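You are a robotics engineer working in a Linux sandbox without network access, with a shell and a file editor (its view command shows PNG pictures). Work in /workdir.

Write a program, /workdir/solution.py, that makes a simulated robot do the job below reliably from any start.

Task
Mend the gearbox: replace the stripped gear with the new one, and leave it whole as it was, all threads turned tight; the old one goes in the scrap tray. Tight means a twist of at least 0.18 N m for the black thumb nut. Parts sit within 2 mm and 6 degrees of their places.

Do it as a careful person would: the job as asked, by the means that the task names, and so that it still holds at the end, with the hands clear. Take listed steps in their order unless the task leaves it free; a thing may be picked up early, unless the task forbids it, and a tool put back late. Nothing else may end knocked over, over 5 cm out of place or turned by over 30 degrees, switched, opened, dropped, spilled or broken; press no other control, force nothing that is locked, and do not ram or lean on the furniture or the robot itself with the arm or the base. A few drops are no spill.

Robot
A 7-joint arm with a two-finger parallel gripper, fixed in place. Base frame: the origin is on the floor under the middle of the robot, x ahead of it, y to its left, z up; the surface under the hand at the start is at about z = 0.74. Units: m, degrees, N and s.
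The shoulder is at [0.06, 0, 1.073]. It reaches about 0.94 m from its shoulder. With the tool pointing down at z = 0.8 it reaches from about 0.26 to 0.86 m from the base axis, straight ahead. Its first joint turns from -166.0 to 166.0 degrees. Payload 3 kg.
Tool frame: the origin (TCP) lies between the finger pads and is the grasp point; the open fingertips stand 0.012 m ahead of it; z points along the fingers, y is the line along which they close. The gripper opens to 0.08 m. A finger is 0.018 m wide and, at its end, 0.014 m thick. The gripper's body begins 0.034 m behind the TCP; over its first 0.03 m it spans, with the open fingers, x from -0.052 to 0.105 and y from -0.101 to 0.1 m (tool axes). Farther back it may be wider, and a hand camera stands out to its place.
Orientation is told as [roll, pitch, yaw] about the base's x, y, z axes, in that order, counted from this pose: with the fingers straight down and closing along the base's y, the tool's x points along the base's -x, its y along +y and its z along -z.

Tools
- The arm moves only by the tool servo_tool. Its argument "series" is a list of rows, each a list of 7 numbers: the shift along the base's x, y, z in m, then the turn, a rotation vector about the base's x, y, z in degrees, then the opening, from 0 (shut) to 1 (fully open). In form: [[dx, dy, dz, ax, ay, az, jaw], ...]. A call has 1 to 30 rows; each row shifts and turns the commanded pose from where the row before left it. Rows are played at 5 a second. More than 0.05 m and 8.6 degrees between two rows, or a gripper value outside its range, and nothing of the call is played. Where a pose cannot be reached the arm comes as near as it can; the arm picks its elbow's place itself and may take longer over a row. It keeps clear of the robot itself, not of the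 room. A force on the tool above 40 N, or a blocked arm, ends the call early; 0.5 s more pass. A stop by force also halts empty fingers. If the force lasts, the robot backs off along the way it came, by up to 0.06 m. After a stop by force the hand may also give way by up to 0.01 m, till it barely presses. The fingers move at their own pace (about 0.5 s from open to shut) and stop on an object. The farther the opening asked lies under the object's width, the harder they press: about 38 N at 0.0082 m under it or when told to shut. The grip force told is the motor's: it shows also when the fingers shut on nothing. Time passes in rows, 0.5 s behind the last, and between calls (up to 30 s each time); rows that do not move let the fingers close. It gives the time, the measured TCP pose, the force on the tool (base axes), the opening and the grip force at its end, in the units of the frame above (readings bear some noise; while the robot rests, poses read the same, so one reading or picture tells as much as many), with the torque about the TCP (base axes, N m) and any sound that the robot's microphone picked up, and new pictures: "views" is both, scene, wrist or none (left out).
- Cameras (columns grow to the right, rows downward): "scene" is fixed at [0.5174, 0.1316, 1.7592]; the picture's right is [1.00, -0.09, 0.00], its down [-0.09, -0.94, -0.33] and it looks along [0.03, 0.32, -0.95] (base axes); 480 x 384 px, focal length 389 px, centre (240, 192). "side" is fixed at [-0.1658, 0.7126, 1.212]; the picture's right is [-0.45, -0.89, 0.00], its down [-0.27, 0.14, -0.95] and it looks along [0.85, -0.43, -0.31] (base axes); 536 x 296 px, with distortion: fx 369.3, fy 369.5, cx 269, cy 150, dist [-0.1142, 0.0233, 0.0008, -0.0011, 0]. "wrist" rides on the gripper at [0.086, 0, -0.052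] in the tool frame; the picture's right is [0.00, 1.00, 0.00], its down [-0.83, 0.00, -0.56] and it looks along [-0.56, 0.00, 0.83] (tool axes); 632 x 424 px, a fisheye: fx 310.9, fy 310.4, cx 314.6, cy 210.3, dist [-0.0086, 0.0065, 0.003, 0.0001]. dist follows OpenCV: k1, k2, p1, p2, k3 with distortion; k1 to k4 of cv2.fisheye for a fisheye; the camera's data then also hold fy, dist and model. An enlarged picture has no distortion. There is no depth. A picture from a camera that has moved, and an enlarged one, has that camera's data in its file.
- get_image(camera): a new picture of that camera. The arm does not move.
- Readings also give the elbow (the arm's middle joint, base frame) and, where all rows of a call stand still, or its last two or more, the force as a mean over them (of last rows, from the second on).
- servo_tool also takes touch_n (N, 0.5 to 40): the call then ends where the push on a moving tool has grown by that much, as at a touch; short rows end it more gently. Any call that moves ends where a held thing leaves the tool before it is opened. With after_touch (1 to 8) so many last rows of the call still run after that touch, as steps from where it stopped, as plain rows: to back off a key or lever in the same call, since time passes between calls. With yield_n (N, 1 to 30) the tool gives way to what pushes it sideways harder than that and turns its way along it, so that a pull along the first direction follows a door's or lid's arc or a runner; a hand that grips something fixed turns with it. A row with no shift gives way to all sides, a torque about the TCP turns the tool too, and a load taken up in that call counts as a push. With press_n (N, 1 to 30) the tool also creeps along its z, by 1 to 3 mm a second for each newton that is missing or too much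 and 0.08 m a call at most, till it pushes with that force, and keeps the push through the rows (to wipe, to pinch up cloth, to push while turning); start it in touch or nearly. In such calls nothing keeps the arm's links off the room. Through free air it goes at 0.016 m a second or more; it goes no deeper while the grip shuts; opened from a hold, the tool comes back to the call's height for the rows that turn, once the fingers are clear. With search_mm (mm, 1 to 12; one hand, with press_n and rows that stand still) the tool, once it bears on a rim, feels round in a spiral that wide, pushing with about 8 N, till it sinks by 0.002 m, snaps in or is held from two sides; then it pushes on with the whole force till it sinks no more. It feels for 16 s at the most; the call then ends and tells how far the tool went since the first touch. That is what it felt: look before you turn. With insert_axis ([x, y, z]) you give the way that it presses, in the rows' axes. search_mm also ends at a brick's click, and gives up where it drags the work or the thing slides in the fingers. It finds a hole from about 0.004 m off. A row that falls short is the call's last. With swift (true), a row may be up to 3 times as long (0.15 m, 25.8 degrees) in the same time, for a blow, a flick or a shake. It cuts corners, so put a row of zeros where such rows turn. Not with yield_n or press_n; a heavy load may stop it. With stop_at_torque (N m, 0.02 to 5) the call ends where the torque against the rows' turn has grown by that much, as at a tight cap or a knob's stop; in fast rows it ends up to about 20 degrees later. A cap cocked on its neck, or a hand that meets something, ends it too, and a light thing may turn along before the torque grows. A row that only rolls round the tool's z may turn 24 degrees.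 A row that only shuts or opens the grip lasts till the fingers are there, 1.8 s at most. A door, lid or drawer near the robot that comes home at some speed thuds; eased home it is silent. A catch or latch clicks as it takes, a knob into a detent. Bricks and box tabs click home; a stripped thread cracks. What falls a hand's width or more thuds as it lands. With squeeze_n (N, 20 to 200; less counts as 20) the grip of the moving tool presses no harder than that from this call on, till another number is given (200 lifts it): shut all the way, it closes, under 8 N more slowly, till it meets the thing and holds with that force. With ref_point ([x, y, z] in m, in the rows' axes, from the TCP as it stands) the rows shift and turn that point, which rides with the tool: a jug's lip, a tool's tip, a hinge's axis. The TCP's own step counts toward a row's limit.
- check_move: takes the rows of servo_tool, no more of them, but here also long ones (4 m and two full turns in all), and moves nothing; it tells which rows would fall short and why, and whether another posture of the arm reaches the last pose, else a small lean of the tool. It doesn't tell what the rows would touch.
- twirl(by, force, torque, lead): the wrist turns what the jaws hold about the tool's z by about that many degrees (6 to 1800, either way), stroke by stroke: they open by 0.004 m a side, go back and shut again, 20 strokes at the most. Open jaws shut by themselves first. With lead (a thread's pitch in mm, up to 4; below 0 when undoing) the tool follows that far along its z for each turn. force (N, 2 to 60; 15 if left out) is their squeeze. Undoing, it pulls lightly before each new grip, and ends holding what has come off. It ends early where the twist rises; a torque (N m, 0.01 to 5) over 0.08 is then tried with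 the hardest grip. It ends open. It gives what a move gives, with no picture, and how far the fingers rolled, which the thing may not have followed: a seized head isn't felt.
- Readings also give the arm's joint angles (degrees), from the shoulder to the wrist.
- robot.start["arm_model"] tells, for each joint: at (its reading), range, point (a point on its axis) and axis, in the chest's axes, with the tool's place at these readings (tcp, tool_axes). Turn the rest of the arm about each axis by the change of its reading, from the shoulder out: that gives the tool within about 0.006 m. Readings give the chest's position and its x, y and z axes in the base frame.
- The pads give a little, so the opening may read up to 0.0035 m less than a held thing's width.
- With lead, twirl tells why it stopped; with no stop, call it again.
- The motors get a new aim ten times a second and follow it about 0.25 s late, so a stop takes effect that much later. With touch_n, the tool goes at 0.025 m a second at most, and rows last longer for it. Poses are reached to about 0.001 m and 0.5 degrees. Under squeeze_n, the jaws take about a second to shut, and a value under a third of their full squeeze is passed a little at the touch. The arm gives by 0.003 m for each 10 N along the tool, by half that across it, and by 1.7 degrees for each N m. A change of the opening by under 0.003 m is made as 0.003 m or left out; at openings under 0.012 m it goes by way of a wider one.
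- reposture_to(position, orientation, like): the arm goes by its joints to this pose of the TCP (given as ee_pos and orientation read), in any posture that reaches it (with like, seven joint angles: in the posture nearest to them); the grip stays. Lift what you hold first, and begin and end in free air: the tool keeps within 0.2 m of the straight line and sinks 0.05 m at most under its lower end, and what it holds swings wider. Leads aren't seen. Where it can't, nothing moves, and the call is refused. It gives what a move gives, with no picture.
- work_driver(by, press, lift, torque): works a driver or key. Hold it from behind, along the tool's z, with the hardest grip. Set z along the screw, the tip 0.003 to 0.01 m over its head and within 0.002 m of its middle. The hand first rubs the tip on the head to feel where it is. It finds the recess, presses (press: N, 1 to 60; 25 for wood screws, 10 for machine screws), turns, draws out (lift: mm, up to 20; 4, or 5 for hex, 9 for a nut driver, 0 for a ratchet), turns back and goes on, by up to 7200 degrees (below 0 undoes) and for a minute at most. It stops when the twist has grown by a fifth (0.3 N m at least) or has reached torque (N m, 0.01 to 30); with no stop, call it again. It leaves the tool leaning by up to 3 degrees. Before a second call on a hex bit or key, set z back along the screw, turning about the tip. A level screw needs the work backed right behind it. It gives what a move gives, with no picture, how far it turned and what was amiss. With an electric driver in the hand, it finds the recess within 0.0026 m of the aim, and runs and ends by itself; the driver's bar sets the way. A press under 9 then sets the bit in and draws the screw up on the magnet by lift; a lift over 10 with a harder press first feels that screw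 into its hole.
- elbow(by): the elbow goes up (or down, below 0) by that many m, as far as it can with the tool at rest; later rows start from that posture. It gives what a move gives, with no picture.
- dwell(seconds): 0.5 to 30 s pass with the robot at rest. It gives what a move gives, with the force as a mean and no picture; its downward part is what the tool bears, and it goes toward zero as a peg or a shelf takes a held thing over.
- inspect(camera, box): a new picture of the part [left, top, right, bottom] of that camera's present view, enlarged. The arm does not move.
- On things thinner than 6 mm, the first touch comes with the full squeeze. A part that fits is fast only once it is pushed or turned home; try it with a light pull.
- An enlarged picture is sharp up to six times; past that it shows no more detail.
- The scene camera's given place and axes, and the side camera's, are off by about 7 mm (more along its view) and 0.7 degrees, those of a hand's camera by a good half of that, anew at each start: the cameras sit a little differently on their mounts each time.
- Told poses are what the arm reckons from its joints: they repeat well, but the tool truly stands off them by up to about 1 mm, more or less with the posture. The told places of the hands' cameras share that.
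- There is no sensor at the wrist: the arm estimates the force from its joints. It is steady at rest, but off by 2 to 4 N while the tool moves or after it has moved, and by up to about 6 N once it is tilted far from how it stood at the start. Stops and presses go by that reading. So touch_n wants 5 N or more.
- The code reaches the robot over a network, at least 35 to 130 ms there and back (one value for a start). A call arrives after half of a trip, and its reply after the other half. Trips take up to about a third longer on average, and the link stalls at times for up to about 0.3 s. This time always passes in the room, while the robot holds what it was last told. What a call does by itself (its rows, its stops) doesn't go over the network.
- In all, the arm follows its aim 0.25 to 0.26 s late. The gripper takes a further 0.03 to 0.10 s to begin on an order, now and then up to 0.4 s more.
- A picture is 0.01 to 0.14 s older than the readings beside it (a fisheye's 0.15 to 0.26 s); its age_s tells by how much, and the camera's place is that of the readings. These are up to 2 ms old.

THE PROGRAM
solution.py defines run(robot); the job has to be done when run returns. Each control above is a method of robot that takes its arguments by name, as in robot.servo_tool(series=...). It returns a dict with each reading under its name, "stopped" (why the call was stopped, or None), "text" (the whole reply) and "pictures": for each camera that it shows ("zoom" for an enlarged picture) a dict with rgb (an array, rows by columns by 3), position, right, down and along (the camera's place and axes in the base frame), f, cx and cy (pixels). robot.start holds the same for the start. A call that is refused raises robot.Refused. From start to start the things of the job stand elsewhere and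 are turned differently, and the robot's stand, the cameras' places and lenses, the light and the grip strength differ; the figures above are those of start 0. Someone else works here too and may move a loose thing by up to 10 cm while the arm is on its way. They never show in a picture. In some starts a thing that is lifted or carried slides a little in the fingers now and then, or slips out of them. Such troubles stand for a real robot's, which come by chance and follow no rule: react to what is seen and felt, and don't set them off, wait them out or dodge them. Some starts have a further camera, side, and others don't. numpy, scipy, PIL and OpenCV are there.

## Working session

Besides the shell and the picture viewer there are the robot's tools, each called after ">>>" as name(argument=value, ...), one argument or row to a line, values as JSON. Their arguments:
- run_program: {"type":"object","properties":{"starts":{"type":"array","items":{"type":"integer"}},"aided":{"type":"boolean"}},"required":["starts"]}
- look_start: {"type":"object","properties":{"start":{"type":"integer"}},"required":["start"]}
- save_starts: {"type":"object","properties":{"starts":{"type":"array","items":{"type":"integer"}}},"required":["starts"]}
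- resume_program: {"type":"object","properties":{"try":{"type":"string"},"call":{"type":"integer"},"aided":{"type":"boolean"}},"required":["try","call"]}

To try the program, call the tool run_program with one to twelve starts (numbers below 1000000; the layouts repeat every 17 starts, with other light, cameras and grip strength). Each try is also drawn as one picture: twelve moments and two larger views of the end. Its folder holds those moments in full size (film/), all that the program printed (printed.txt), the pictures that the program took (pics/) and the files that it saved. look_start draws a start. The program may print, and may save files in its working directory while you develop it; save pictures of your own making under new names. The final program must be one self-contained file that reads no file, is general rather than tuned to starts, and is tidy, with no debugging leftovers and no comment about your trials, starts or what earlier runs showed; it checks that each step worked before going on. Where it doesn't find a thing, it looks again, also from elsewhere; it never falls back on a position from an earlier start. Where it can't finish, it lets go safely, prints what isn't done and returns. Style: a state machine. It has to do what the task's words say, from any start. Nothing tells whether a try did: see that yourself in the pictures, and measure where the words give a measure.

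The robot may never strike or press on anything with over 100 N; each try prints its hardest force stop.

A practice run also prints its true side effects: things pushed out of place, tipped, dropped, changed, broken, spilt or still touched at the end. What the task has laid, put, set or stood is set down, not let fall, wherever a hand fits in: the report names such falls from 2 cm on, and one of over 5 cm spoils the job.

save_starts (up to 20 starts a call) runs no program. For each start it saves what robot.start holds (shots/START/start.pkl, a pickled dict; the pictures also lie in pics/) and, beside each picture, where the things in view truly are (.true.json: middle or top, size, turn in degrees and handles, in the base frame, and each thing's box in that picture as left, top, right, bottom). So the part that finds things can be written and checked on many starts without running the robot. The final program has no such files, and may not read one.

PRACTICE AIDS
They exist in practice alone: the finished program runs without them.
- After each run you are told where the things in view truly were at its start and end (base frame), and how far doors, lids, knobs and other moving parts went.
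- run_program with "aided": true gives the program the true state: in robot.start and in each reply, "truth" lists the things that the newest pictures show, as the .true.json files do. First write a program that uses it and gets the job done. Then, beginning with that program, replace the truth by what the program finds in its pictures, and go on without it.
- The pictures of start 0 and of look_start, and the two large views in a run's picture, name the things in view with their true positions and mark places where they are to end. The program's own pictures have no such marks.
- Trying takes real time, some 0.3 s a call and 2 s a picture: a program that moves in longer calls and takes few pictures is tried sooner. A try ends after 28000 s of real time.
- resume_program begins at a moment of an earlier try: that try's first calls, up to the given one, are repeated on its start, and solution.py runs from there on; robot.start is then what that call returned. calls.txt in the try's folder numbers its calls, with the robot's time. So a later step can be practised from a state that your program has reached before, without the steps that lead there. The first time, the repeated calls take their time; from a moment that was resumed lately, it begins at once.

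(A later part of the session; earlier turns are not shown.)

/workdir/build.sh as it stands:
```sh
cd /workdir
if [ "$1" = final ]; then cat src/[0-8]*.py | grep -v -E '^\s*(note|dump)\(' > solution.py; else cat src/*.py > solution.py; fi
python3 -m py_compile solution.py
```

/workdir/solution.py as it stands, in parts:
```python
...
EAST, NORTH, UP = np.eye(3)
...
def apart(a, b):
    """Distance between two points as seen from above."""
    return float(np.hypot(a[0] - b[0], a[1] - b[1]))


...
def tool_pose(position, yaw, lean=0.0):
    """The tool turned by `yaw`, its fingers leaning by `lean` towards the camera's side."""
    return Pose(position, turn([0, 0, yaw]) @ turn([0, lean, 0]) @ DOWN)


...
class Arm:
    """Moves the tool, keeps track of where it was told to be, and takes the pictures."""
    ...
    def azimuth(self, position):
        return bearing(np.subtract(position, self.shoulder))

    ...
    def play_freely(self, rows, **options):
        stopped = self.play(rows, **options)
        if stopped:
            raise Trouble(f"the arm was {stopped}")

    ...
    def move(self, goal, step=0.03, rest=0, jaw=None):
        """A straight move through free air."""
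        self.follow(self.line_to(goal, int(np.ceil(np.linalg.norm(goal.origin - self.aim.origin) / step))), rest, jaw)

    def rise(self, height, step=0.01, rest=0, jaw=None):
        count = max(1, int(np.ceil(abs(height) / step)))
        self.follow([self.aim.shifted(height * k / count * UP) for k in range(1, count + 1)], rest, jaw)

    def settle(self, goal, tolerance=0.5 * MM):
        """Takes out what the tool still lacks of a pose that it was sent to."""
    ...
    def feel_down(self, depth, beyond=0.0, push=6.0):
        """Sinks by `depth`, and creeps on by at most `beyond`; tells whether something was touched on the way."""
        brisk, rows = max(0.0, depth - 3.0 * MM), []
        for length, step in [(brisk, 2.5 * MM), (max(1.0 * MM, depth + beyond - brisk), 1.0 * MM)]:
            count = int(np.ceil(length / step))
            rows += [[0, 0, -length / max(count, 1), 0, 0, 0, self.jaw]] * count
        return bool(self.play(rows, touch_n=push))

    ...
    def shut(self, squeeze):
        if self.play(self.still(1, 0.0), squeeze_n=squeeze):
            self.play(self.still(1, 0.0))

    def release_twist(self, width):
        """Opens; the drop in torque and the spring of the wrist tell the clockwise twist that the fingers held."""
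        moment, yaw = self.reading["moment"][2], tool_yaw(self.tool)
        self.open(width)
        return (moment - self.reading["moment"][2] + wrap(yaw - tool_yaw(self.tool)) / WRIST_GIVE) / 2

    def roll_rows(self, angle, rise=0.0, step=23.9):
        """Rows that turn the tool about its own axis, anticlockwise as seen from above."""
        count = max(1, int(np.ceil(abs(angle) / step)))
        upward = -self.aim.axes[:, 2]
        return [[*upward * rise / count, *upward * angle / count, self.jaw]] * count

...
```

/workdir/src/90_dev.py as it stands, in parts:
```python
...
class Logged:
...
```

>>> run_program(
  starts=[2000,2001,2002,2003,2004,2005,2006,2007,2008,2009,2010,2011],
)

```text
start 2000: the program ran to its end; ended at 871 s after 353 calls; force stops 0; side effects: none; picture: runs/039_start2000/film.png
truly, at the start (base frame, m): new gear middle [0.142, 0.844, 0.75], turned -159.0 degrees; double gear middle [0.058, 0.74, 0.774], turned 0.0 degrees; input pinion middle [0.024, 0.74, 0.774], turned 0.0 degrees; gearbox top plate middle [0.063, 0.74, 0.794], turned 0.0 degrees; black thumb nut middle [-0.005, 0.74, 0.805], turned 0.0 degrees; black thumb nut middle [0.131, 0.74, 0.805], turned 0.0 degrees; stripped gear middle [0.092, 0.74, 0.77], turned 0.0 degrees; scrap tray top [0.247, 0.81, 0.744], turned 0.0 degrees
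truly, at the end (base frame, m): new gear middle [0.092, 0.74, 0.77], turned 126.0 degrees; double gear middle [0.057, 0.74, 0.774], turned 0.0 degrees; input pinion middle [0.024, 0.74, 0.774], turned 0.0 degrees; gearbox top plate middle [0.063, 0.74, 0.794], turned 0.0 degrees; black thumb nut middle [-0.006, 0.74, 0.805], turned 115.0 degrees; black thumb nut middle [0.13, 0.74, 0.805], turned 155.0 degrees; stripped gear middle [0.224, 0.795, 0.754], turned -158.0 degrees; scrap tray top [0.247, 0.81, 0.744], turned 0.0 degrees; long side board middle [-0.248, 0.635, 0.761], turned 0.0 degrees; long side board middle [-0.248, 0.679, 0.761], turned 0.0 degrees
Setback in scrap: the arm was stopped in row 13: the held thing left the tool
Setback in fit: the arm was stopped in row 7: the held thing left the tool
The right thumb nut is tight: it bears 0.28 N m.
The left thumb nut is tight: it bears 0.29 N m.
The gearbox is mended: the new gear is in, both nuts are tight, the old gear is in the tray.

start 2001: the program ran to its end; ended at 809 s after 337 calls; force stops 0; side effects: none; picture: runs/039_start2001/film.png
truly, at the start (base frame, m): new gear middle [0.267, 0.771, 0.75], turned -60.0 degrees; double gear middle [0.058, 0.69, 0.774], turned 0.0 degrees; input pinion middle [0.024, 0.69, 0.774], turned 0.0 degrees; gearbox top plate middle [0.063, 0.69, 0.794], turned 0.0 degrees; black thumb nut middle [-0.005, 0.69, 0.805], turned 0.0 degrees; black thumb nut middle [0.131, 0.69, 0.805], turned 0.0 degrees; stripped gear middle [0.092, 0.69, 0.77], turned 0.0 degrees; scrap tray top [0.249, 0.545, 0.744], turned -33.0 degrees; scrap tray middle [0.249, 0.545, 0.751], turned -33.0 degrees
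truly, at the end (base frame, m): new gear middle [0.092, 0.69, 0.77], turned -109.0 degrees; double gear middle [0.057, 0.69, 0.774], turned 0.0 degrees; input pinion middle [0.024, 0.69, 0.774], turned 0.0 degrees; gearbox top plate middle [0.063, 0.69, 0.794], turned 0.0 degrees; black thumb nut middle [-0.005, 0.69, 0.805], turned 110.0 degrees; black thumb nut middle [0.131, 0.69, 0.805], turned 147.0 degrees; stripped gear middle [0.247, 0.541, 0.754], turned 31.0 degrees; scrap tray top [0.249, 0.545, 0.744], turned -33.0 degrees; scrap tray middle [0.249, 0.545, 0.751], turned -33.0 degrees; long side board middle [-0.248, 0.585, 0.761], turned 0.0 degrees; long side board middle [-0.248, 0.629, 0.761], turned 0.0 degrees; mudguard middle [-0.253, 0.685, 0.756], turned 0.0 degrees
Setback in fit: the arm was stopped in row 3: the held thing left the tool
The right thumb nut is tight: it bears 0.43 N m.
The left thumb nut is tight: it bears 0.53 N m.
The gearbox is mended: the new gear is in, both nuts are tight, the old gear is in the tray.

start 2002: the program ran to its end; ended at 861 s after 348 calls; force stops 0; side effects: none; picture: runs/039_start2002/film.png
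truly, at the start (base frame, m): new gear middle [0.804, -0.117, 0.75], turned -91.0 degrees; double gear middle [0.69, -0.208, 0.774], turned -90.0 degrees; input pinion middle [0.69, -0.174, 0.774], turned -90.0 degrees; gearbox top plate middle [0.69, -0.213, 0.794], turned -90.0 degrees; black thumb nut middle [0.69, -0.145, 0.805], turned -90.0 degrees; black thumb nut middle [0.69, -0.281, 0.805], turned -90.0 degrees; stripped gear middle [0.69, -0.242, 0.77], turned -90.0 degrees; scrap tray top [0.76, -0.397, 0.744], turned -90.0 degrees; long side board middle [0.585, 0.098, 0.761], turned -90.0 degrees; long side board middle [0.629, 0.098, 0.761], turned -90.0 degrees; mudguard middle [0.685, 0.103, 0.756], turned -90.0 degrees
truly, at the end (base frame, m): new gear middle [0.69, -0.243, 0.77], turned -9.0 degrees; double gear middle [0.69, -0.208, 0.774], turned -90.0 degrees; input pinion middle [0.69, -0.174, 0.774], turned -90.0 degrees; gearbox top plate middle [0.69, -0.213, 0.794], turned -90.0 degrees; black thumb nut middle [0.69, -0.144, 0.805], turned 48.0 degrees; black thumb nut middle [0.69, -0.28, 0.805], turned 68.0 degrees; stripped gear middle [0.758, -0.397, 0.754], turned -175.0 degrees; scrap tray top [0.76, -0.398, 0.744], turned -90.0 degrees; long side board middle [0.585, 0.098, 0.761], turned -90.0 degrees; long side board middle [0.629, 0.098, 0.761], turned -90.0 degrees; mudguard middle [0.685, 0.103, 0.756], turned -90.0 degrees; mudguard middle [0.743, 0.103, 0.756], turned -90.0 degrees; canopy hoop middle [0.845, -0.029, 0.763], turned -90.0 degrees; canopy hoop middle [0.845, 0.015, 0.763], turned -90.0 degrees; short end board middle [0.797, 0.112, 0.756], turned 0.0 degrees
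Setback in park: the arm was stopped in row 6: the held thing left the tool
Setback in fetch: the new gear is not where it was
The right thumb nut is tight: it bears 0.32 N m.
The left thumb nut is tight: it bears 0.33 N m.
The gearbox is mended: the new gear is in, both nuts are tight, the old gear is in the tray.

start 2003: the program ran to its end; ended at 768 s after 310 calls; force stops 0; side effects: none; picture: runs/039_start2003/film.png
truly, at the start (base frame, m): new gear middle [0.366, 0.707, 0.75], turned -23.0 degrees; double gear middle [0.208, 0.74, 0.774], turned 0.0 degrees; input pinion middle [0.174, 0.74, 0.774], turned 0.0 degrees; gearbox top plate middle [0.213, 0.74, 0.794], turned 0.0 degrees; black thumb nut middle [0.145, 0.74, 0.805], turned 0.0 degrees; black thumb nut middle [0.281, 0.74, 0.805], turned 0.0 degrees; stripped gear middle [0.242, 0.74, 0.77], turned 0.0 degrees; scrap tray top [0.397, 0.81, 0.744], turned 0.0 degrees; long side board middle [-0.098, 0.635, 0.761], turned 0.0 degrees; long side board middle [-0.098, 0.679, 0.761], turned 0.0 degrees
truly, at the end (base frame, m): new gear middle [0.242, 0.74, 0.77], turned 7.0 degrees; double gear middle [0.208, 0.74, 0.774], turned 0.0 degrees; input pinion middle [0.174, 0.74, 0.774], turned 0.0 degrees; gearbox top plate middle [0.212, 0.74, 0.794], turned 0.0 degrees; black thumb nut middle [0.144, 0.74, 0.805], turned 135.0 degrees; black thumb nut middle [0.28, 0.74, 0.805], turned 153.0 degrees; stripped gear middle [0.393, 0.809, 0.754], turned 42.0 degrees; scrap tray top [0.398, 0.81, 0.744], turned 0.0 degrees; long side board middle [-0.098, 0.635, 0.761], turned 0.0 degrees; long side board middle [-0.098, 0.679, 0.761], turned 0.0 degrees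; mudguard middle [-0.103, 0.735, 0.756], turned 0.0 degrees
The right thumb nut is tight: it bears 0.23 N m.
The left thumb nut is tight: it bears 0.27 N m.
The gearbox is mended: the new gear is in, both nuts are tight, the old gear is in the tray.

start 2004: the program ran to its end; ended at 739 s after 317 calls; force stops 0; side effects: none; picture: runs/039_start2004/film.png
truly, at the start (base frame, m): new gear middle [0.221, 0.67, 0.75], turned 9.0 degrees; double gear middle [0.008, 0.74, 0.774], turned 0.0 degrees; input pinion middle [-0.026, 0.74, 0.774], turned 0.0 degrees; gearbox top plate middle [0.013, 0.74, 0.794], turned 0.0 degrees; black thumb nut middle [-0.055, 0.74, 0.805], turned 0.0 degrees; black thumb nut middle [0.081, 0.74, 0.805], turned 0.0 degrees; stripped gear middle [0.043, 0.74, 0.77], turned 0.0 degrees; scrap tray top [0.198, 0.81, 0.744], turned 0.0 degrees
truly, at the end (base frame, m): new gear middle [0.042, 0.74, 0.77], turned 2.0 degrees; double gear middle [0.008, 0.74, 0.774], turned 0.0 degrees; input pinion middle [-0.026, 0.74, 0.774], turned 0.0 degrees; gearbox top plate middle [0.013, 0.74, 0.794], turned 0.0 degrees; black thumb nut middle [-0.055, 0.74, 0.805], turned -9.0 degrees; black thumb nut middle [0.081, 0.74, 0.805], turned 145.0 degrees; stripped gear middle [0.198, 0.807, 0.754], turned 70.0 degrees; scrap tray top [0.198, 0.81, 0.744], turned 0.0 degrees; long side board middle [-0.297, 0.635, 0.761], turned 0.0 degrees
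The right thumb nut is tight: it bears 0.24 N m.
The left thumb nut is tight: it bears 0.42 N m.
The gearbox is mended: the new gear is in, both nuts are tight, the old gear is in the tray.

start 2005: the program ran to its end; ended at 777 s after 324 calls; force stops 0; side effects: none; picture: runs/039_start2005/film.png
truly, at the start (base frame, m): new gear middle [0.335, 0.577, 0.75], turned -131.0 degrees; double gear middle [0.108, 0.64, 0.774], turned 0.0 degrees; input pinion middle [0.074, 0.64, 0.774], turned 0.0 degrees; gearbox top plate middle [0.113, 0.64, 0.794], turned 0.0 degrees; black thumb nut middle [0.045, 0.64, 0.805], turned 0.0 degrees; black thumb nut middle [0.181, 0.64, 0.805], turned 0.0 degrees; stripped gear middle [0.142, 0.64, 0.77], turned 0.0 degrees; scrap tray top [0.298, 0.71, 0.744], turned 0.0 degrees; long side board middle [-0.198, 0.535, 0.761], turned 0.0 degrees; long side board middle [-0.198, 0.579, 0.761], turned 0.0 degrees; mudguard middle [-0.203, 0.635, 0.756], turned 0.0 degrees; mudguard middle [-0.203, 0.693, 0.756], turned 0.0 degrees; canopy hoop middle [-0.071, 0.795, 0.763], turned 0.0 degrees; canopy hoop middle [-0.115, 0.795, 0.763], turned 0.0 degrees; short end board middle [-0.212, 0.747, 0.756], turned 90.0 degrees; short end board middle [-0.212, 0.792, 0.756], turned 90.0 degrees
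truly, at the end (base frame, m): new gear middle [0.142, 0.64, 0.77], turned -125.0 degrees; double gear middle [0.107, 0.64, 0.774], turned 0.0 degrees; input pinion middle [0.074, 0.64, 0.774], turned 0.0 degrees; gearbox top plate middle [0.113, 0.64, 0.794], turned 0.0 degrees; black thumb nut middle [0.045, 0.64, 0.805], turned 123.0 degrees; black thumb nut middle [0.18, 0.64, 0.805], turned 157.0 degrees; stripped gear middle [0.297, 0.707, 0.754], turned -74.0 degrees; scrap tray top [0.298, 0.71, 0.744], turned 0.0 degrees; long side board middle [-0.198, 0.535, 0.761], turned 0.0 degrees; long side board middle [-0.198, 0.579, 0.761], turned 0.0 degrees; mudguard middle [-0.203, 0.635, 0.756], turned 0.0 degrees; mudguard middle [-0.203, 0.693, 0.756], turned 0.0 degrees; canopy hoop middle [-0.071, 0.795, 0.763], turned 0.0 degrees
The right thumb nut is tight: it bears 0.26 N m.
The left thumb nut is tight: it bears 0.30 N m.
The gearbox is mended: the new gear is in, both nuts are tight, the old gear is in the tray.

start 2006: the program ran to its end; ended at 832 s after 345 calls; force stops 0; side effects: none; picture: runs/039_start2006/film.png
truly, at the start (base frame, m): new gear middle [0.765, 0.503, 0.75], turned -29.0 degrees; double gear middle [0.635, 0.483, 0.774], turned -45.0 degrees; input pinion middle [0.611, 0.507, 0.774], turned -45.0 degrees; gearbox top plate middle [0.638, 0.479, 0.794], turned -45.0 degrees; black thumb nut middle [0.59, 0.527, 0.805], turned -45.0 degrees; black thumb nut middle [0.686, 0.431, 0.805], turned -45.0 degrees; stripped gear middle [0.659, 0.458, 0.77], turned -45.0 degrees; scrap tray top [0.818, 0.398, 0.744], turned -45.0 degrees
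truly, at the end (base frame, m): new gear middle [0.66, 0.458, 0.77], turned -144.0 degrees; double gear middle [0.635, 0.483, 0.774], turned -45.0 degrees; input pinion middle [0.611, 0.507, 0.774], turned -45.0 degrees; gearbox top plate middle [0.638, 0.479, 0.794], turned -45.0 degrees; black thumb nut middle [0.59, 0.527, 0.805], turned 81.0 degrees; black thumb nut middle [0.686, 0.431, 0.805], turned 104.0 degrees; stripped gear middle [0.815, 0.397, 0.754], turned -133.0 degrees; scrap tray top [0.819, 0.398, 0.744], turned -45.0 degrees; long side board middle [0.345, 0.624, 0.761], turned -45.0 degrees; long side board middle [0.376, 0.655, 0.761], turned -45.0 degrees
Setback in fetch: the arm was stopped in row 4: the held thing left the tool
The right thumb nut is tight: it bears 0.36 N m.
The left thumb nut is tight: it bears 0.30 N m.
The gearbox is mended: the new gear is in, both nuts are tight, the old gear is in the tray.

start 2007: the program ran to its end; ended at 897 s after 349 calls; force stops 0; side effects: none; picture: runs/039_start2007/film.png
truly, at the start (base frame, m): new gear middle [0.556, 0.389, 0.75], turned -100.0 degrees; double gear middle [0.67, 0.447, 0.774], turned -45.0 degrees; input pinion middle [0.646, 0.471, 0.774], turned -45.0 degrees; gearbox top plate middle [0.674, 0.444, 0.794], turned -45.0 degrees; black thumb nut middle [0.625, 0.492, 0.805], turned -45.0 degrees; black thumb nut middle [0.722, 0.396, 0.805], turned -45.0 degrees; stripped gear middle [0.695, 0.422, 0.77], turned -45.0 degrees; scrap tray top [0.854, 0.362, 0.744], turned -45.0 degrees
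truly, at the end (base frame, m): new gear middle [0.695, 0.423, 0.77], turned -128.0 degrees; double gear middle [0.67, 0.447, 0.774], turned -41.0 degrees; input pinion middle [0.646, 0.471, 0.774], turned -45.0 degrees; gearbox top plate middle [0.674, 0.444, 0.794], turned -45.0 degrees; black thumb nut middle [0.625, 0.492, 0.805], turned 94.0 degrees; black thumb nut middle [0.722, 0.396, 0.805], turned 106.0 degrees; stripped gear middle [0.849, 0.359, 0.754], turned 14.0 degrees; scrap tray top [0.854, 0.363, 0.744], turned -45.0 degrees; long side board middle [0.38, 0.589, 0.761], turned -45.0 degrees; long side board middle [0.411, 0.62, 0.761], turned -45.0 degrees; mudguard middle [0.447, 0.663, 0.756], turned -45.0 degrees
Setback in park: the arm was stopped in row 14: the held thing left the tool
Setback in fetch: the double gear is not where it was
The right thumb nut is tight: it bears 0.32 N m.
The left thumb nut is tight: it bears 0.33 N m.
The gearbox is mended: the new gear is in, both nuts are tight, the old gear is in the tray.

start 2008: the program ran to its end; ended at 914 s after 365 calls; force stops 0; side effects: none; picture: runs/039_start2008/film.png
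truly, at the start (base frame, m): new gear middle [0.165, 0.524, 0.75], turned 72.0 degrees; double gear middle [0.108, 0.64, 0.774], turned 0.0 degrees; input pinion middle [0.074, 0.64, 0.774], turned 0.0 degrees; gearbox top plate middle [0.113, 0.64, 0.794], turned 0.0 degrees; black thumb nut middle [0.045, 0.64, 0.805], turned 0.0 degrees; black thumb nut middle [0.181, 0.64, 0.805], turned 0.0 degrees; stripped gear middle [0.143, 0.64, 0.77], turned 0.0 degrees; scrap tray top [0.298, 0.71, 0.744], turned 0.0 degrees
truly, at the end (base frame, m): new gear middle [0.142, 0.64, 0.77], turned 108.0 degrees; double gear middle [0.108, 0.64, 0.774], turned 2.0 degrees; input pinion middle [0.074, 0.64, 0.774], turned 0.0 degrees; gearbox top plate middle [0.113, 0.64, 0.794], turned 0.0 degrees; black thumb nut middle [0.045, 0.64, 0.805], turned 125.0 degrees; black thumb nut middle [0.181, 0.64, 0.805], turned 153.0 degrees; stripped gear middle [0.298, 0.705, 0.754], turned 61.0 degrees; scrap tray top [0.298, 0.71, 0.744], turned 0.0 degrees; long side board middle [-0.197, 0.535, 0.761], turned 0.0 degrees; long side board middle [-0.197, 0.579, 0.761], turned 0.0 degrees; mudguard middle [-0.202, 0.635, 0.756], turned 0.0 degrees; mudguard middle [-0.202, 0.693, 0.756], turned 0.0 degrees; canopy hoop middle [-0.071, 0.795, 0.763], turned 0.0 degrees
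Setback in fetch: the double gear is not where it was
The right thumb nut is tight: it bears 0.36 N m.
The left thumb nut is tight: it bears 0.32 N m.
The gearbox is mended: the new gear is in, both nuts are tight, the old gear is in the tray.

start 2009: the program ran to its end; ended at 754 s after 317 calls; force stops 0; side effects: none; picture: runs/039_start2009/film.png
truly, at the start (base frame, m): new gear middle [0.247, 0.642, 0.75], turned -57.0 degrees; double gear middle [0.008, 0.69, 0.774], turned 0.0 degrees; input pinion middle [-0.026, 0.69, 0.774], turned 0.0 degrees; gearbox top plate middle [0.013, 0.69, 0.794], turned 0.0 degrees; black thumb nut middle [-0.055, 0.69, 0.805], turned 0.0 degrees; black thumb nut middle [0.081, 0.69, 0.805], turned 0.0 degrees; stripped gear middle [0.043, 0.69, 0.77], turned 0.0 degrees; scrap tray top [0.198, 0.76, 0.744], turned 0.0 degrees
truly, at the end (base frame, m): new gear middle [0.043, 0.69, 0.77], turned -67.0 degrees; double gear middle [0.008, 0.69, 0.774], turned 0.0 degrees; input pinion middle [-0.026, 0.69, 0.774], turned 0.0 degrees; gearbox top plate middle [0.012, 0.69, 0.794], turned 0.0 degrees; black thumb nut middle [-0.055, 0.69, 0.805], turned 116.0 degrees; black thumb nut middle [0.081, 0.69, 0.805], turned 150.0 degrees; stripped gear middle [0.199, 0.756, 0.754], turned -66.0 degrees; scrap tray top [0.198, 0.76, 0.744], turned 0.0 degrees; long side board middle [-0.297, 0.585, 0.761], turned 0.0 degrees; long side board middle [-0.297, 0.629, 0.761], turned 0.0 degrees
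The right thumb nut is tight: it bears 0.20 N m.
The left thumb nut is tight: it bears 0.28 N m.
The gearbox is mended: the new gear is in, both nuts are tight, the old gear is in the tray.

start 2010: the program ran to its end; ended at 948 s after 368 calls; force stops 0; side effects: none; picture: runs/039_start2010/film.png
truly, at the start (base frame, m): new gear middle [0.228, 0.612, 0.75], turned 149.0 degrees; double gear middle [0.158, 0.74, 0.774], turned 0.0 degrees; input pinion middle [0.124, 0.74, 0.774], turned 0.0 degrees; gearbox top plate middle [0.163, 0.74, 0.794], turned 0.0 degrees; black thumb nut middle [0.095, 0.74, 0.805], turned 0.0 degrees; black thumb nut middle [0.231, 0.74, 0.805], turned 0.0 degrees; stripped gear middle [0.192, 0.74, 0.77], turned 0.0 degrees; scrap tray top [0.347, 0.81, 0.744], turned 0.0 degrees; long side board middle [-0.148, 0.635, 0.761], turned 0.0 degrees
truly, at the end (base frame, m): new gear middle [0.192, 0.74, 0.77], turned 144.0 degrees; double gear middle [0.157, 0.74, 0.774], turned 0.0 degrees; input pinion middle [0.124, 0.74, 0.774], turned 0.0 degrees; gearbox top plate middle [0.163, 0.74, 0.794], turned 0.0 degrees; black thumb nut middle [0.095, 0.74, 0.805], turned 134.0 degrees; black thumb nut middle [0.23, 0.74, 0.805], turned 152.0 degrees; stripped gear middle [0.345, 0.806, 0.754], turned -105.0 degrees; scrap tray top [0.348, 0.81, 0.744], turned 0.0 degrees; long side board middle [-0.148, 0.635, 0.761], turned 0.0 degrees; long side board middle [-0.148, 0.679, 0.761], turned 0.0 degrees; mudguard middle [-0.153, 0.735, 0.756], turned 0.0 degrees
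Setback in fetch: the fingers met something over the top plate
The right thumb nut is tight: it bears 0.27 N m.
The left thumb nut is tight: it bears 0.29 N m.
The gearbox is mended: the new gear is in, both nuts are tight, the old gear is in the tray.

start 2011: the program ran to its end; ended at 747 s after 317 calls; force stops 0; side effects: none; picture: runs/039_start2011/film.png
truly, at the start (base frame, m): new gear middle [0.475, 0.542, 0.75], turned -13.0 degrees; double gear middle [0.599, 0.447, 0.774], turned -45.0 degrees; input pinion middle [0.575, 0.471, 0.774], turned -45.0 degrees; gearbox top plate middle [0.603, 0.444, 0.794], turned -45.0 degrees; black thumb nut middle [0.555, 0.492, 0.805], turned -45.0 degrees; black thumb nut middle [0.651, 0.396, 0.805], turned -45.0 degrees; stripped gear middle [0.624, 0.422, 0.77], turned -45.0 degrees; scrap tray top [0.769, 0.27, 0.744], turned -9.0 degrees
truly, at the end (base frame, m): new gear middle [0.624, 0.423, 0.77], turned 4.0 degrees; double gear middle [0.599, 0.448, 0.774], turned -45.0 degrees; input pinion middle [0.575, 0.471, 0.774], turned -45.0 degrees; gearbox top plate middle [0.603, 0.444, 0.794], turned -45.0 degrees; black thumb nut middle [0.555, 0.492, 0.805], turned 93.0 degrees; black thumb nut middle [0.651, 0.396, 0.805], turned 108.0 degrees; stripped gear middle [0.764, 0.266, 0.754], turned -124.0 degrees; scrap tray top [0.769, 0.27, 0.744], turned -9.0 degrees; long side board middle [0.309, 0.589, 0.761], turned -45.0 degrees; long side board middle [0.34, 0.62, 0.761], turned -45.0 degrees; mudguard middle [0.377, 0.663, 0.756], turned -45.0 degrees
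The right thumb nut is tight: it bears 0.30 N m.
The left thumb nut is tight: it bears 0.27 N m.
The gearbox is mended: the new gear is in, both nuts are tight, the old gear is in the tray.
```

View /workdir/runs/039_start2000/film.png

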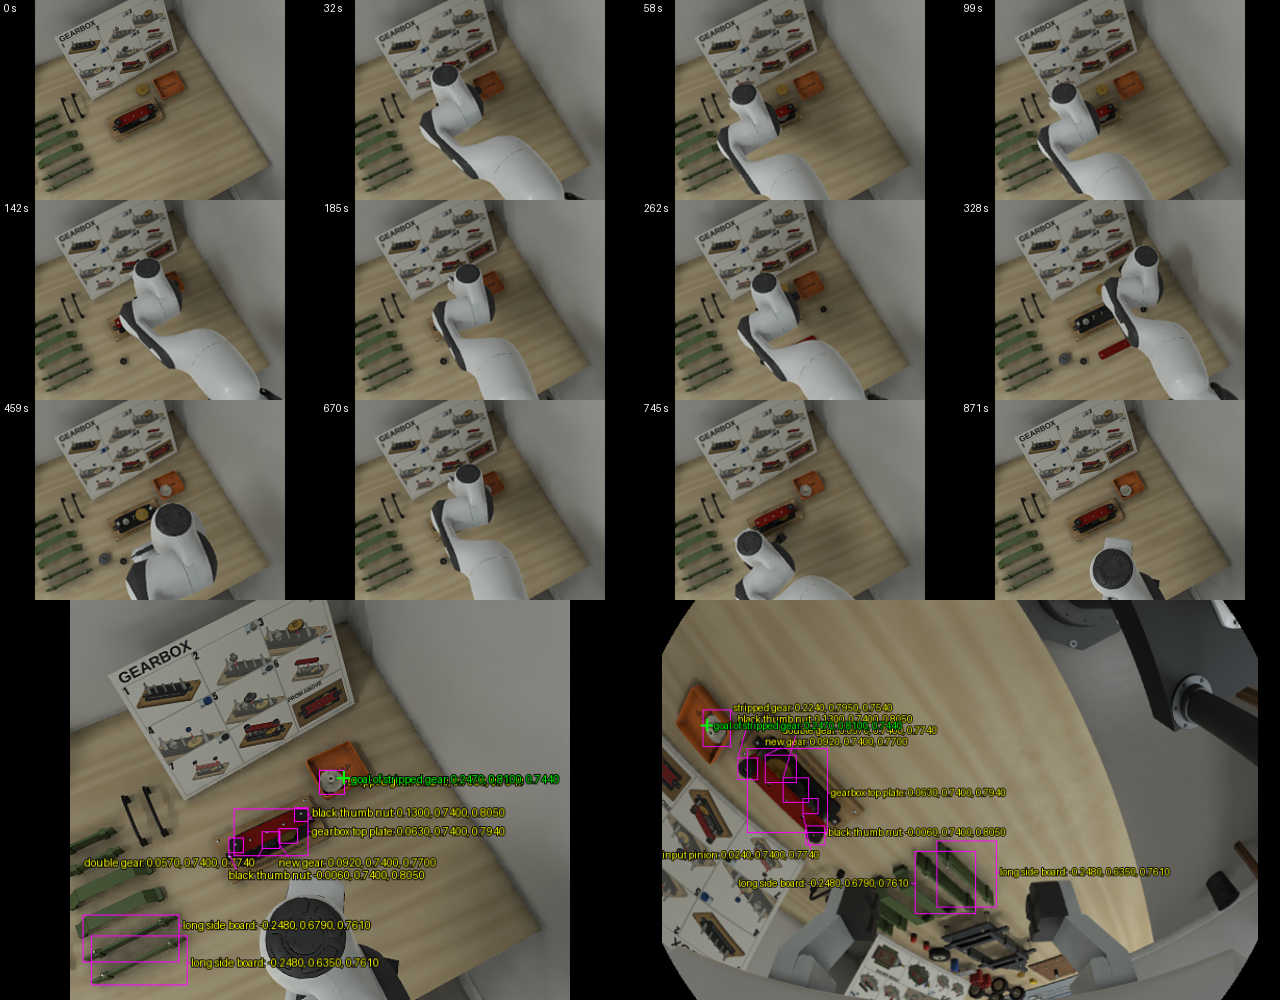

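```bash
cd /workdir && ls runs/039_start2000 runs/039_start2000/film; grep -n -B6 -A22 "left the tool" runs/039_start2000/calls.txt | cut -c1-220 | head -90; cat tmp/verify.py
```

```text
runs/039_start2000:
calls.txt
film
film.png
pics
printed.txt
solution.py

runs/039_start2000/film:
00_0s.png
01_32s.png
02_58s.png
03_99s.png
04_142s.png
05_185s.png
06_262s.png
07_328s.png
08_459s.png
09_670s.png
10_745s.png
11_871s.png

def run(robot):
    robot = Logged(robot)
    job = Job(robot); job.run()
    if job.steps: return
    arm = job.arm
    def yaw_of(c):
        for cam in ('wrist', 'scene'):
            for t in robot.get_image(camera=cam).get('truth') or []:
                if 'nut' in t['name'] and np.linalg.norm(np.array(t['centre'][:2]) - c[:2]) < 0.01:
                    return t['yaw']
    for nut in job.site.nuts:
        job.hand.hover(tool_pose(nut.grip_point, tool_yaw(arm.aim)), 0.03, nut.width + PLAY)
        before = yaw_of(nut.seat.origin)
        job.grip_nut(nut, -100.0, 20.0)
        g = arm.reading['grasp_force']
        job.turn_nut(nut, -36.0, step=6.0)
        twist = arm.release_twist(nut.width + PLAY)
        arm.rise(0.035)
        print('VERIFY', nut.name, 'grip', g, 'twist %.2f' % twist, 'yaw', before, '->', yaw_of(nut.seat.origin))
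    job.withdraw()
```

```bash
cd /workdir && head -3 runs/039_start2000/calls.txt | cut -c1-250; awk 'NR>=135 && NR<=175' runs/039_start2000/calls.txt | cut -c1-200; cat runs/039_start2000/printed.txt; ls runs/039_start2000/pics | wc -l
```

```text
1 0.1 s get_image
2 0.2 s inspect
3 1.4 s servo_tool
135 339.0 s get_image
136 346.2 s servo_tool
137 346.2 s inspect
138 351.8 s servo_tool
139 351.8 s inspect
140 357.4 s servo_tool
141 357.5 s inspect
142 364.8 s elbow
143 369.7 s servo_tool
144 369.7 s inspect
145 374.4 s servo_tool
146 375.6 s servo_tool
147 378.9 s servo_tool
148 380.6 s servo_tool
149 382.4 s servo_tool
150 388.3 s servo_tool
151 393.2 s servo_tool
152 393.9 s servo_tool
153 395.2 s servo_tool
154 396.3 s elbow
155 399.8 s servo_tool
156 399.9 s inspect
157 404.3 s servo_tool
158 405.5 s servo_tool
159 406.4 s servo_tool
160 409.8 s servo_tool
161 411.2 s servo_tool
162 413.1 s servo_tool
163 418.3 s servo_tool
164 418.4 s inspect
165 420.4 s servo_tool
166 421.7 s servo_tool
167 426.9 s servo_tool
168 427.8 s servo_tool
169 429.2 s servo_tool
170 430.1 s servo_tool
171 430.1 s inspect
172 435.5 s servo_tool
173 435.5 s inspect
174 439.9 s servo_tool
175 441.0 s servo_tool
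Setback in scrap: the arm was stopped in row 13: the held thing left the tool
Setback in fit: the arm was stopped in row 7: the held thing left the tool
The right thumb nut is tight: it bears 0.28 N m.
The left thumb nut is tight: it bears 0.29 N m.
The gearbox is mended: the new gear is in, both nuts are tight, the old gear is in the tray.
102
```

```bash
cd /workdir && awk 'NR>=108 && NR<=143' runs/039_start2000/calls.txt | tr '\n' ';'; echo; ls runs/039_start2000/pics | tr '\n' ' ' | cut -c1-2400; cat mont.py
```

```text
108 280.0 s servo_tool;109 280.9 s servo_tool;110 282.3 s servo_tool;111 286.9 s servo_tool;112 286.9 s inspect;113 288.6 s servo_tool;114 292.6 s servo_tool;115 293.8 s servo_tool;116 295.2 s servo_tool;117 300.1 s servo_tool;118 304.6 s servo_tool;119 305.5 s servo_tool;120 307.0 s servo_tool;121 311.2 s servo_tool;122 311.3 s inspect;123 313.8 s servo_tool;124 317.7 s servo_tool;125 318.9 s servo_tool;126 321.0 s servo_tool;127 325.6 s servo_tool;128 326.7 s servo_tool;129 327.7 s servo_tool;130 328.8 s servo_tool;131 329.7 s servo_tool;132 335.0 s servo_tool;133 335.0 s get_image;134 339.0 s servo_tool;135 339.0 s get_image;136 346.2 s servo_tool;137 346.2 s inspect;138 351.8 s servo_tool;139 351.8 s inspect;140 357.4 s servo_tool;141 357.5 s inspect;142 364.8 s elbow;143 369.7 s servo_tool;
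000_scene.json 000_scene.png 000_side.json 000_side.png 000_wrist.json 000_wrist.png 001_scene.json 001_scene.png 002_zoom.json 002_zoom.png 012_zoom.json 012_zoom.png 015_zoom.json 015_zoom.png 017_zoom.json 017_zoom.png 020_zoom.json 020_zoom.png 022_zoom.json 022_zoom.png 025_zoom.json 025_zoom.png 032_wrist.json 032_wrist.png 035_wrist.json 035_wrist.png 038_zoom.json 038_zoom.png 083_zoom.json 083_zoom.png 123_zoom.json 123_zoom.png 134_zoom.json 134_zoom.png 146_zoom.json 146_zoom.png 158_zoom.json 158_zoom.png 170_wrist.json 170_wrist.png 172_wrist.json 172_wrist.png 175_zoom.json 175_zoom.png 177_zoom.json 177_zoom.png 179_zoom.json 179_zoom.png 183_zoom.json 183_zoom.png 196_zoom.json 196_zoom.png 205_zoom.json 205_zoom.png 212_zoom.json 212_zoom.png 215_zoom.json 215_zoom.png 228_wrist.json 228_wrist.png 230_wrist.json 230_wrist.png 232_zoom.json 232_zoom.png 234_zoom.json 234_zoom.png 236_zoom.json 236_zoom.png 240_zoom.json 240_zoom.png 247_zoom.json 247_zoom.png 255_zoom.json 255_zoom.png 257_zoom.json 257_zoom.png 264_zoom.json 264_zoom.png 272_zoom.json 272_zoom.png 274_zoom.json 274_zoom.png 283_zoom.json 283_zoom.png 292_zoom.json 292_zoom.png 294_zoom.json 294_zoom.png 302_zoom.json 302_zoom.png 309_zoom.json 309_zoom.png 347_zoom.json 347_zoom.png 350_zoom.json 350_zoom.png 357_zoom.json 357_zoom.png 364_zoom.json 364_zoom.png 402_zoom.json 402_zoom.png 
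import sys, cv2, numpy as np
def mont(files,out,cols=2,scale=1.0,rot=False,gain=1.0):
    ims=[cv2.imread(f) if isinstance(f,str) else f for f in files]
    if rot: ims=[i[::-1,::-1] for i in ims]
    ims=[cv2.resize(i,None,fx=scale,fy=scale,interpolation=cv2.INTER_CUBIC) for i in ims]
    h=max(i.shape[0] for i in ims); w=max(i.shape[1] for i in ims)
    rows=(len(ims)+cols-1)//cols
    m=np.zeros((rows*h,cols*w,3),np.uint8)
    for k,i in enumerate(ims):
        i=np.clip(i*gain,0,255).astype(np.uint8) if gain!=1 else i.copy()
        if isinstance(files[k],str): cv2.putText(i,files[k].split('/')[-1],(3,14),0,0.45,(0,255,255),1)
        m[k//cols*h:k//cols*h+i.shape[0],k%cols*w:k%cols*w+i.shape[1]]=i
    cv2.imwrite(out,m)
if __name__=='__main__':
    import argparse
    ap=argparse.ArgumentParser(); ap.add_argument('out'); ap.add_argument('files',nargs='+'); ap.add_argument('-c',type=int,default=2); ap.add_argument('-s',type=float,default=1); ap.add_argument('-r',action='store_true'); ap.add_argument('-g',type=float,default=1)
    a=ap.parse_args(); mont(a.files,a.out,a.c,a.s,a.r,a.g)
```

```bash
cd /workdir && cat tmp/restore.py && cat src/90_dev.py && cat tmp/exp5.py && tail -2 runs/039_start2009/calls.txt runs/039_start2003/calls.txt runs/039_start2004/calls.txt
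```

```text
def restore(robot, box, yaw, mount, done, places):
    robot = Logged(robot)
    st = dict(robot.start); st['arm_model'] = _model
    st['pictures'] = robot.get_image(camera='wrist')['pictures']; robot.start = st
    job = Job(robot); site = job.site
    job.arm.mount = np.array(mount); site.set_gearbox(Pose.level(box, yaw))
    for part in site.things:
        if part.name in places:
            part.place, xy = places[part.name]
            part.pose = Pose.level([*xy, site.bench.origin[2]], yaw)
        elif part is site.new: part.place = SEATED
    job.steps = job.steps[done:]
    for nut in site.nuts: nut.tight = False
    job.find_gearbox = job.survey; site.furniture = np.zeros((len(Chart.AXIS),) * 2, bool)
    return job

# ---- development only
import pickle as _pickle, time as _time
np.set_printoptions(suppress=True, linewidth=200, precision=4)
_log = open('log.txt' if '__file__' in globals() and __file__.endswith('solution.py') else '/dev/null', 'w', buffering=1)
def lp(*a): print(*a, file=_log)
_state = dict(held=None, drops=0)
INJECT, MOST_DROPS, SEED, ONLY = 0.0, 4, 1, ()
def note(*a):
    if a[0] == 'PICK': _state['held'] = a[1]
    if a[0] == 'DROP': _state['held'] = None
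    if a[0] == 'STATE': _state['state'] = a[1]
    lp('   #', *[round(x, 3) if isinstance(x, float) else x for x in a])
_truth = [None]
class Logged:
    def __init__(s, r):
        s._r = r; s.start = r.start; s.Refused = r.Refused; s.n = 0; s.opening = 0.08; s.rng = np.random.default_rng(int(abs(sum(r.start['joint angles'])) * 1000) + SEED)
    def __getattr__(s, name):
        def f(**k):
            slip = False
            if INJECT and name == 'servo_tool' and _state['held'] and (not ONLY or _state['held'] in ONLY) and 'touch_n' not in k and _state['drops'] < MOST_DROPS:
                rows = np.array(k['series']); moving = np.flatnonzero(np.linalg.norm(rows[:, :3], axis=1) > 0.003)
                hit = moving[s.rng.random(len(moving)) < INJECT]
                if len(hit):
                    slip = True; _state['drops'] += 1
                    rows = rows[:min(hit[0] + 2, 29)]; rows[min(hit[0], len(rows) - 1):, 6] = min(1.0, s.opening / 0.08 + 0.3)
                    k = dict(k, series=rows.tolist())
            try:
                r = getattr(s._r, name)(**k)
                if slip:
                    s._r.servo_tool(series=[[0, 0, 0.03, 0, 0, 0, rows[-1, 6]]] * 1, views='none')
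                    r = dict(s._r.servo_tool(series=[[0, 0, 0, 0, 0, 0, 0]], views='none'))
                    r['stopped'] = 'stopped in row 1: the held thing left the tool (injected)'; r['text'] += '\n' + r['stopped']
                s.opening = r.get('opening', s.opening)
            except s.Refused as e:
                lp('REFUSED', name, k, e); raise
            s.n += 1
            if r.get('truth'): _truth[:] = [r['truth']]
            o = {a: b for a, b in k.items() if a not in ('series', 'views')}
            if 'series' in k: o['n'] = len(k['series'])
            if 'ee_pos' in r:
                j = r['joint angles']
                extra = [l for l in r['text'].split('\n') if not l.startswith(('clock', 'ee_pos', 'orientation', 'wrist_force', 'mean force', 'moment', 'opening', 'grasp_force', 'joint angles', 'elbow', 'chest', 'stops so far', 'joints allow'))]
                lp(s.n, name[:5], o, r['clock'], r['ee_pos'], r['orientation'], 'F', r.get('mean force') or r['wrist_force'], 'Mz', r['moment'][2], 'w', r['opening'], r['grasp_force'], 'j', int(j[0]), int(j[2]), int(j[6]), 'e%.2f' % r['elbow'][2], ' | '.join(extra).replace('the force on the tool changed by as much as was asked; the commanded pose now lies on the row', 'TOUCH@').split('@')[0][:200])
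            else: lp(s.n, name, o)
            return r
        return f
_run = run
def run(robot):
    _run(Logged(robot))
_dumps = [0]
def dump(kind, **k):
    _dumps[0] += 1
    def plain(x):
        if isinstance(x, Pose): return ('Pose', x.origin, x.axes)
        if isinstance(x, Prism): return ('Prism', x.radius, x.low, x.high, x.x, x.y, x.stretch)
        if isinstance(x, Fit): return ('Fit', plain(x.pose), x.quality)
        if isinstance(x, View): return ('View', x.lens, cv2.imencode('.png', x.rgb)[1], plain(x.camera))
        if isinstance(x, Chart): return ('Chart', plain(x.frame), x.tints.astype(np.float16), x.seen)
        if isinstance(x, (list, tuple)): return [plain(y) for y in x]
        return x
    k['truth'] = _truth[0]
    lp('   @ dump', _dumps[0], kind)
    with open('d%03d_%s.pkl' % (_dumps[0], kind), 'wb') as f: _pickle.dump({a: plain(b) for a, b in k.items()}, f)
def run(robot):
    job = restore(robot, [0.6381, 0.479, 0.7895], -44.791, [-0.0021, 0.002, 0.0085, -0.3395, 0.1025, 0.2233], 7, {
        'spacer': (LOOSE, (0.645, 0.389)), 'double gear': (LOOSE, (0.605, 0.216)), 'top plate': (LOOSE, (0.533, 0.387)),
        'left thumb nut': (LOOSE, (0.455, 0.507)), 'right thumb nut': (LOOSE, (0.681, 0.297)),
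        'stripped gear': (SCRAPPED, (0.817, 0.399)), 'scrap tray': (LOOSE, (0.819, 0.398))})
    job.steps = job.steps[:1]
    job.run()tail: option used in invalid context -- 2
```

```bash
cd /workdir && for s in 2009 2003 2004; do tail -n 1 runs/039_start$s/calls.txt; done; head -c 300 tmp/model.py; echo; cat > tmp/verify2.py <<'EOF'

def run(robot):
    robot = Logged(robot)
    st = dict(robot.start); st['arm_model'] = _model
    st['pictures'] = robot.get_image(camera='wrist')['pictures']; robot.start = st
    arm = Arm(robot)
    def nuts():
        found = {}
        for cam in ('scene', 'wrist'):
            for t in robot.get_image(camera=cam).get('truth') or []:
                if 'nut' in t['name']: found[tuple(np.round(t['centre'][:2], 2))] = t
        return list(found.values())
    def yaw_of(c):
        return [t['yaw'] for t in nuts() if apart(t['centre'], c) < 0.01]
    for nut in nuts():
        c = np.array(nut['centre']); grip = c + 0.0075 * UP
        for squeeze in (20.0, 24.0):
            yaw = arm.azimuth(c) + 100.0
            arm.move(tool_pose(grip + 0.04 * UP, yaw), rest=2, jaw=0.05)
            before = yaw_of(c)
            arm.settle(tool_pose(grip + 0.04 * UP, yaw))
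            arm.feel_down(0.04, push=8.0)
            arm.shut(squeeze); g = arm.reading['grasp_force']
            arm.play_freely(arm.roll_rows(-42.0, 0.0, step=6.0))
            twist = arm.release_twist(0.05)
            arm.rise(0.04)
            print('VERIFY', np.round(c, 3), 'grip', g, 'twist %.2f' % twist, 'yaw', before, '->', yaw_of(c))
EOF
sh build.sh && cat tmp/model.py tmp/verify2.py >> solution.py && python3 -m py_compile solution.py
```

```text
317 754.1 s reposture_to
310 767.7 s reposture_to
317 738.9 s reposture_to

_model={'at': [69.66, -32.44, 0.11, 148.18, 0.17, 64.32, 69.72], 'range': [[-164.0, 164.0], [-99.0, 99.0], [-164.0, 164.0], [6.0, 174.0], [-164.0, 164.0], [-33.0, 179.0], [-209.0, 119.0]], 'point': [[0.06, 0.0, 0.0], [0.06, 0.0, 0.0], [0.0011, -0.159, 0.2667], [0.0251, -0.0936, 0.3109], [0.1573, 0.
```

>>> resume_program(
  try="039_start2009",
  call=317,
  aided=true,
)

```text
start 2009: the program ran to its end; ended at 809 s after 44 calls; force stops 0; side effects: none; picture: runs/040_start2009/film.png
truly, at the start (base frame, m): new gear middle [0.247, 0.642, 0.75], turned -57.0 degrees; double gear middle [0.008, 0.69, 0.774], turned 0.0 degrees; input pinion middle [-0.026, 0.69, 0.774], turned 0.0 degrees; gearbox top plate middle [0.013, 0.69, 0.794], turned 0.0 degrees; black thumb nut middle [-0.055, 0.69, 0.805], turned 0.0 degrees; black thumb nut middle [0.081, 0.69, 0.805], turned 0.0 degrees; stripped gear middle [0.043, 0.69, 0.77], turned 0.0 degrees; scrap tray top [0.198, 0.76, 0.744], turned 0.0 degrees
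truly, at the end (base frame, m): new gear middle [0.043, 0.69, 0.77], turned -67.0 degrees; double gear middle [0.008, 0.69, 0.774], turned 0.0 degrees; input pinion middle [-0.026, 0.69, 0.774], turned 0.0 degrees; gearbox top plate middle [0.012, 0.69, 0.794], turned 0.0 degrees; black thumb nut middle [-0.055, 0.69, 0.805], turned 115.0 degrees; black thumb nut middle [0.081, 0.69, 0.805], turned 147.0 degrees; stripped gear middle [0.199, 0.756, 0.754], turned -66.0 degrees; scrap tray top [0.198, 0.76, 0.744], turned 0.0 degrees; scrap tray middle [0.198, 0.76, 0.751], turned 0.0 degrees; gearbox leaflet middle [0.106, 0.942, 0.873], turned 7.0 degrees; canopy hoop middle [-0.171, 0.845, 0.763], turned 0.0 degrees; canopy hoop middle [-0.215, 0.845, 0.763], turned 0.0 degrees; mudguard middle [-0.302, 0.685, 0.756], turned 0.0 degrees; long side board middle [-0.297, 0.629, 0.761], turned 0.0 degrees; mudguard middle [-0.302, 0.743, 0.756], turned 0.0 degrees; long side board middle [-0.297, 0.585, 0.761], turned 0.0 degrees
VERIFY [-0.055  0.69   0.805] grip 20.3 twist 0.20 yaw [116.0] -> [115.0]
VERIFY [-0.055  0.69   0.805] grip 24.7 twist 0.26 yaw [115.0] -> [115.0]
VERIFY [0.081 0.69  0.805] grip 20.3 twist 0.04 yaw [150.0] -> [148.0]
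VERIFY [0.081 0.69  0.805] grip 24.0 twist 0.23 yaw [148.0] -> [147.0]
```

>>> resume_program(
  try="039_start2003",
  call=310,
  aided=true,
)

```text
start 2003: the program ran to its end; ended at 828 s after 46 calls; force stops 0; side effects: none; picture: runs/041_start2003/film.png
truly, at the start (base frame, m): new gear middle [0.366, 0.707, 0.75], turned -23.0 degrees; double gear middle [0.208, 0.74, 0.774], turned 0.0 degrees; input pinion middle [0.174, 0.74, 0.774], turned 0.0 degrees; gearbox top plate middle [0.213, 0.74, 0.794], turned 0.0 degrees; black thumb nut middle [0.145, 0.74, 0.805], turned 0.0 degrees; black thumb nut middle [0.281, 0.74, 0.805], turned 0.0 degrees; stripped gear middle [0.242, 0.74, 0.77], turned 0.0 degrees; scrap tray top [0.397, 0.81, 0.744], turned 0.0 degrees; long side board middle [-0.098, 0.635, 0.761], turned 0.0 degrees; long side board middle [-0.098, 0.679, 0.761], turned 0.0 degrees
truly, at the end (base frame, m): new gear middle [0.242, 0.74, 0.77], turned 7.0 degrees; double gear middle [0.208, 0.74, 0.774], turned 0.0 degrees; input pinion middle [0.174, 0.74, 0.774], turned 0.0 degrees; gearbox top plate middle [0.212, 0.74, 0.794], turned 0.0 degrees; black thumb nut middle [0.144, 0.74, 0.805], turned 135.0 degrees; black thumb nut middle [0.28, 0.74, 0.805], turned 152.0 degrees; stripped gear middle [0.393, 0.809, 0.754], turned 42.0 degrees; scrap tray top [0.398, 0.81, 0.744], turned 0.0 degrees; scrap tray middle [0.398, 0.81, 0.751], turned 0.0 degrees; gearbox leaflet middle [0.271, 0.983, 0.873], turned -2.0 degrees; canopy hoop middle [0.029, 0.895, 0.763], turned 0.0 degrees; canopy hoop middle [-0.015, 0.895, 0.763], turned 0.0 degrees; mudguard middle [-0.103, 0.735, 0.756], turned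 0.0 degrees; long side board middle [-0.098, 0.679, 0.761], turned 0.0 degrees; mudguard middle [-0.103, 0.793, 0.756], turned 0.0 degrees; long side board middle [-0.098, 0.635, 0.761], turned 0.0 degrees
VERIFY [0.144 0.74  0.805] grip 20.5 twist 0.17 yaw [135.0] -> [135.0]
VERIFY [0.144 0.74  0.805] grip 21.3 twist 0.26 yaw [135.0] -> [135.0]
VERIFY [0.28  0.74  0.805] grip 20.6 twist 0.30 yaw [153.0] -> [152.0]
VERIFY [0.28  0.74  0.805] grip 21.3 twist 0.28 yaw [152.0] -> [152.0]
```

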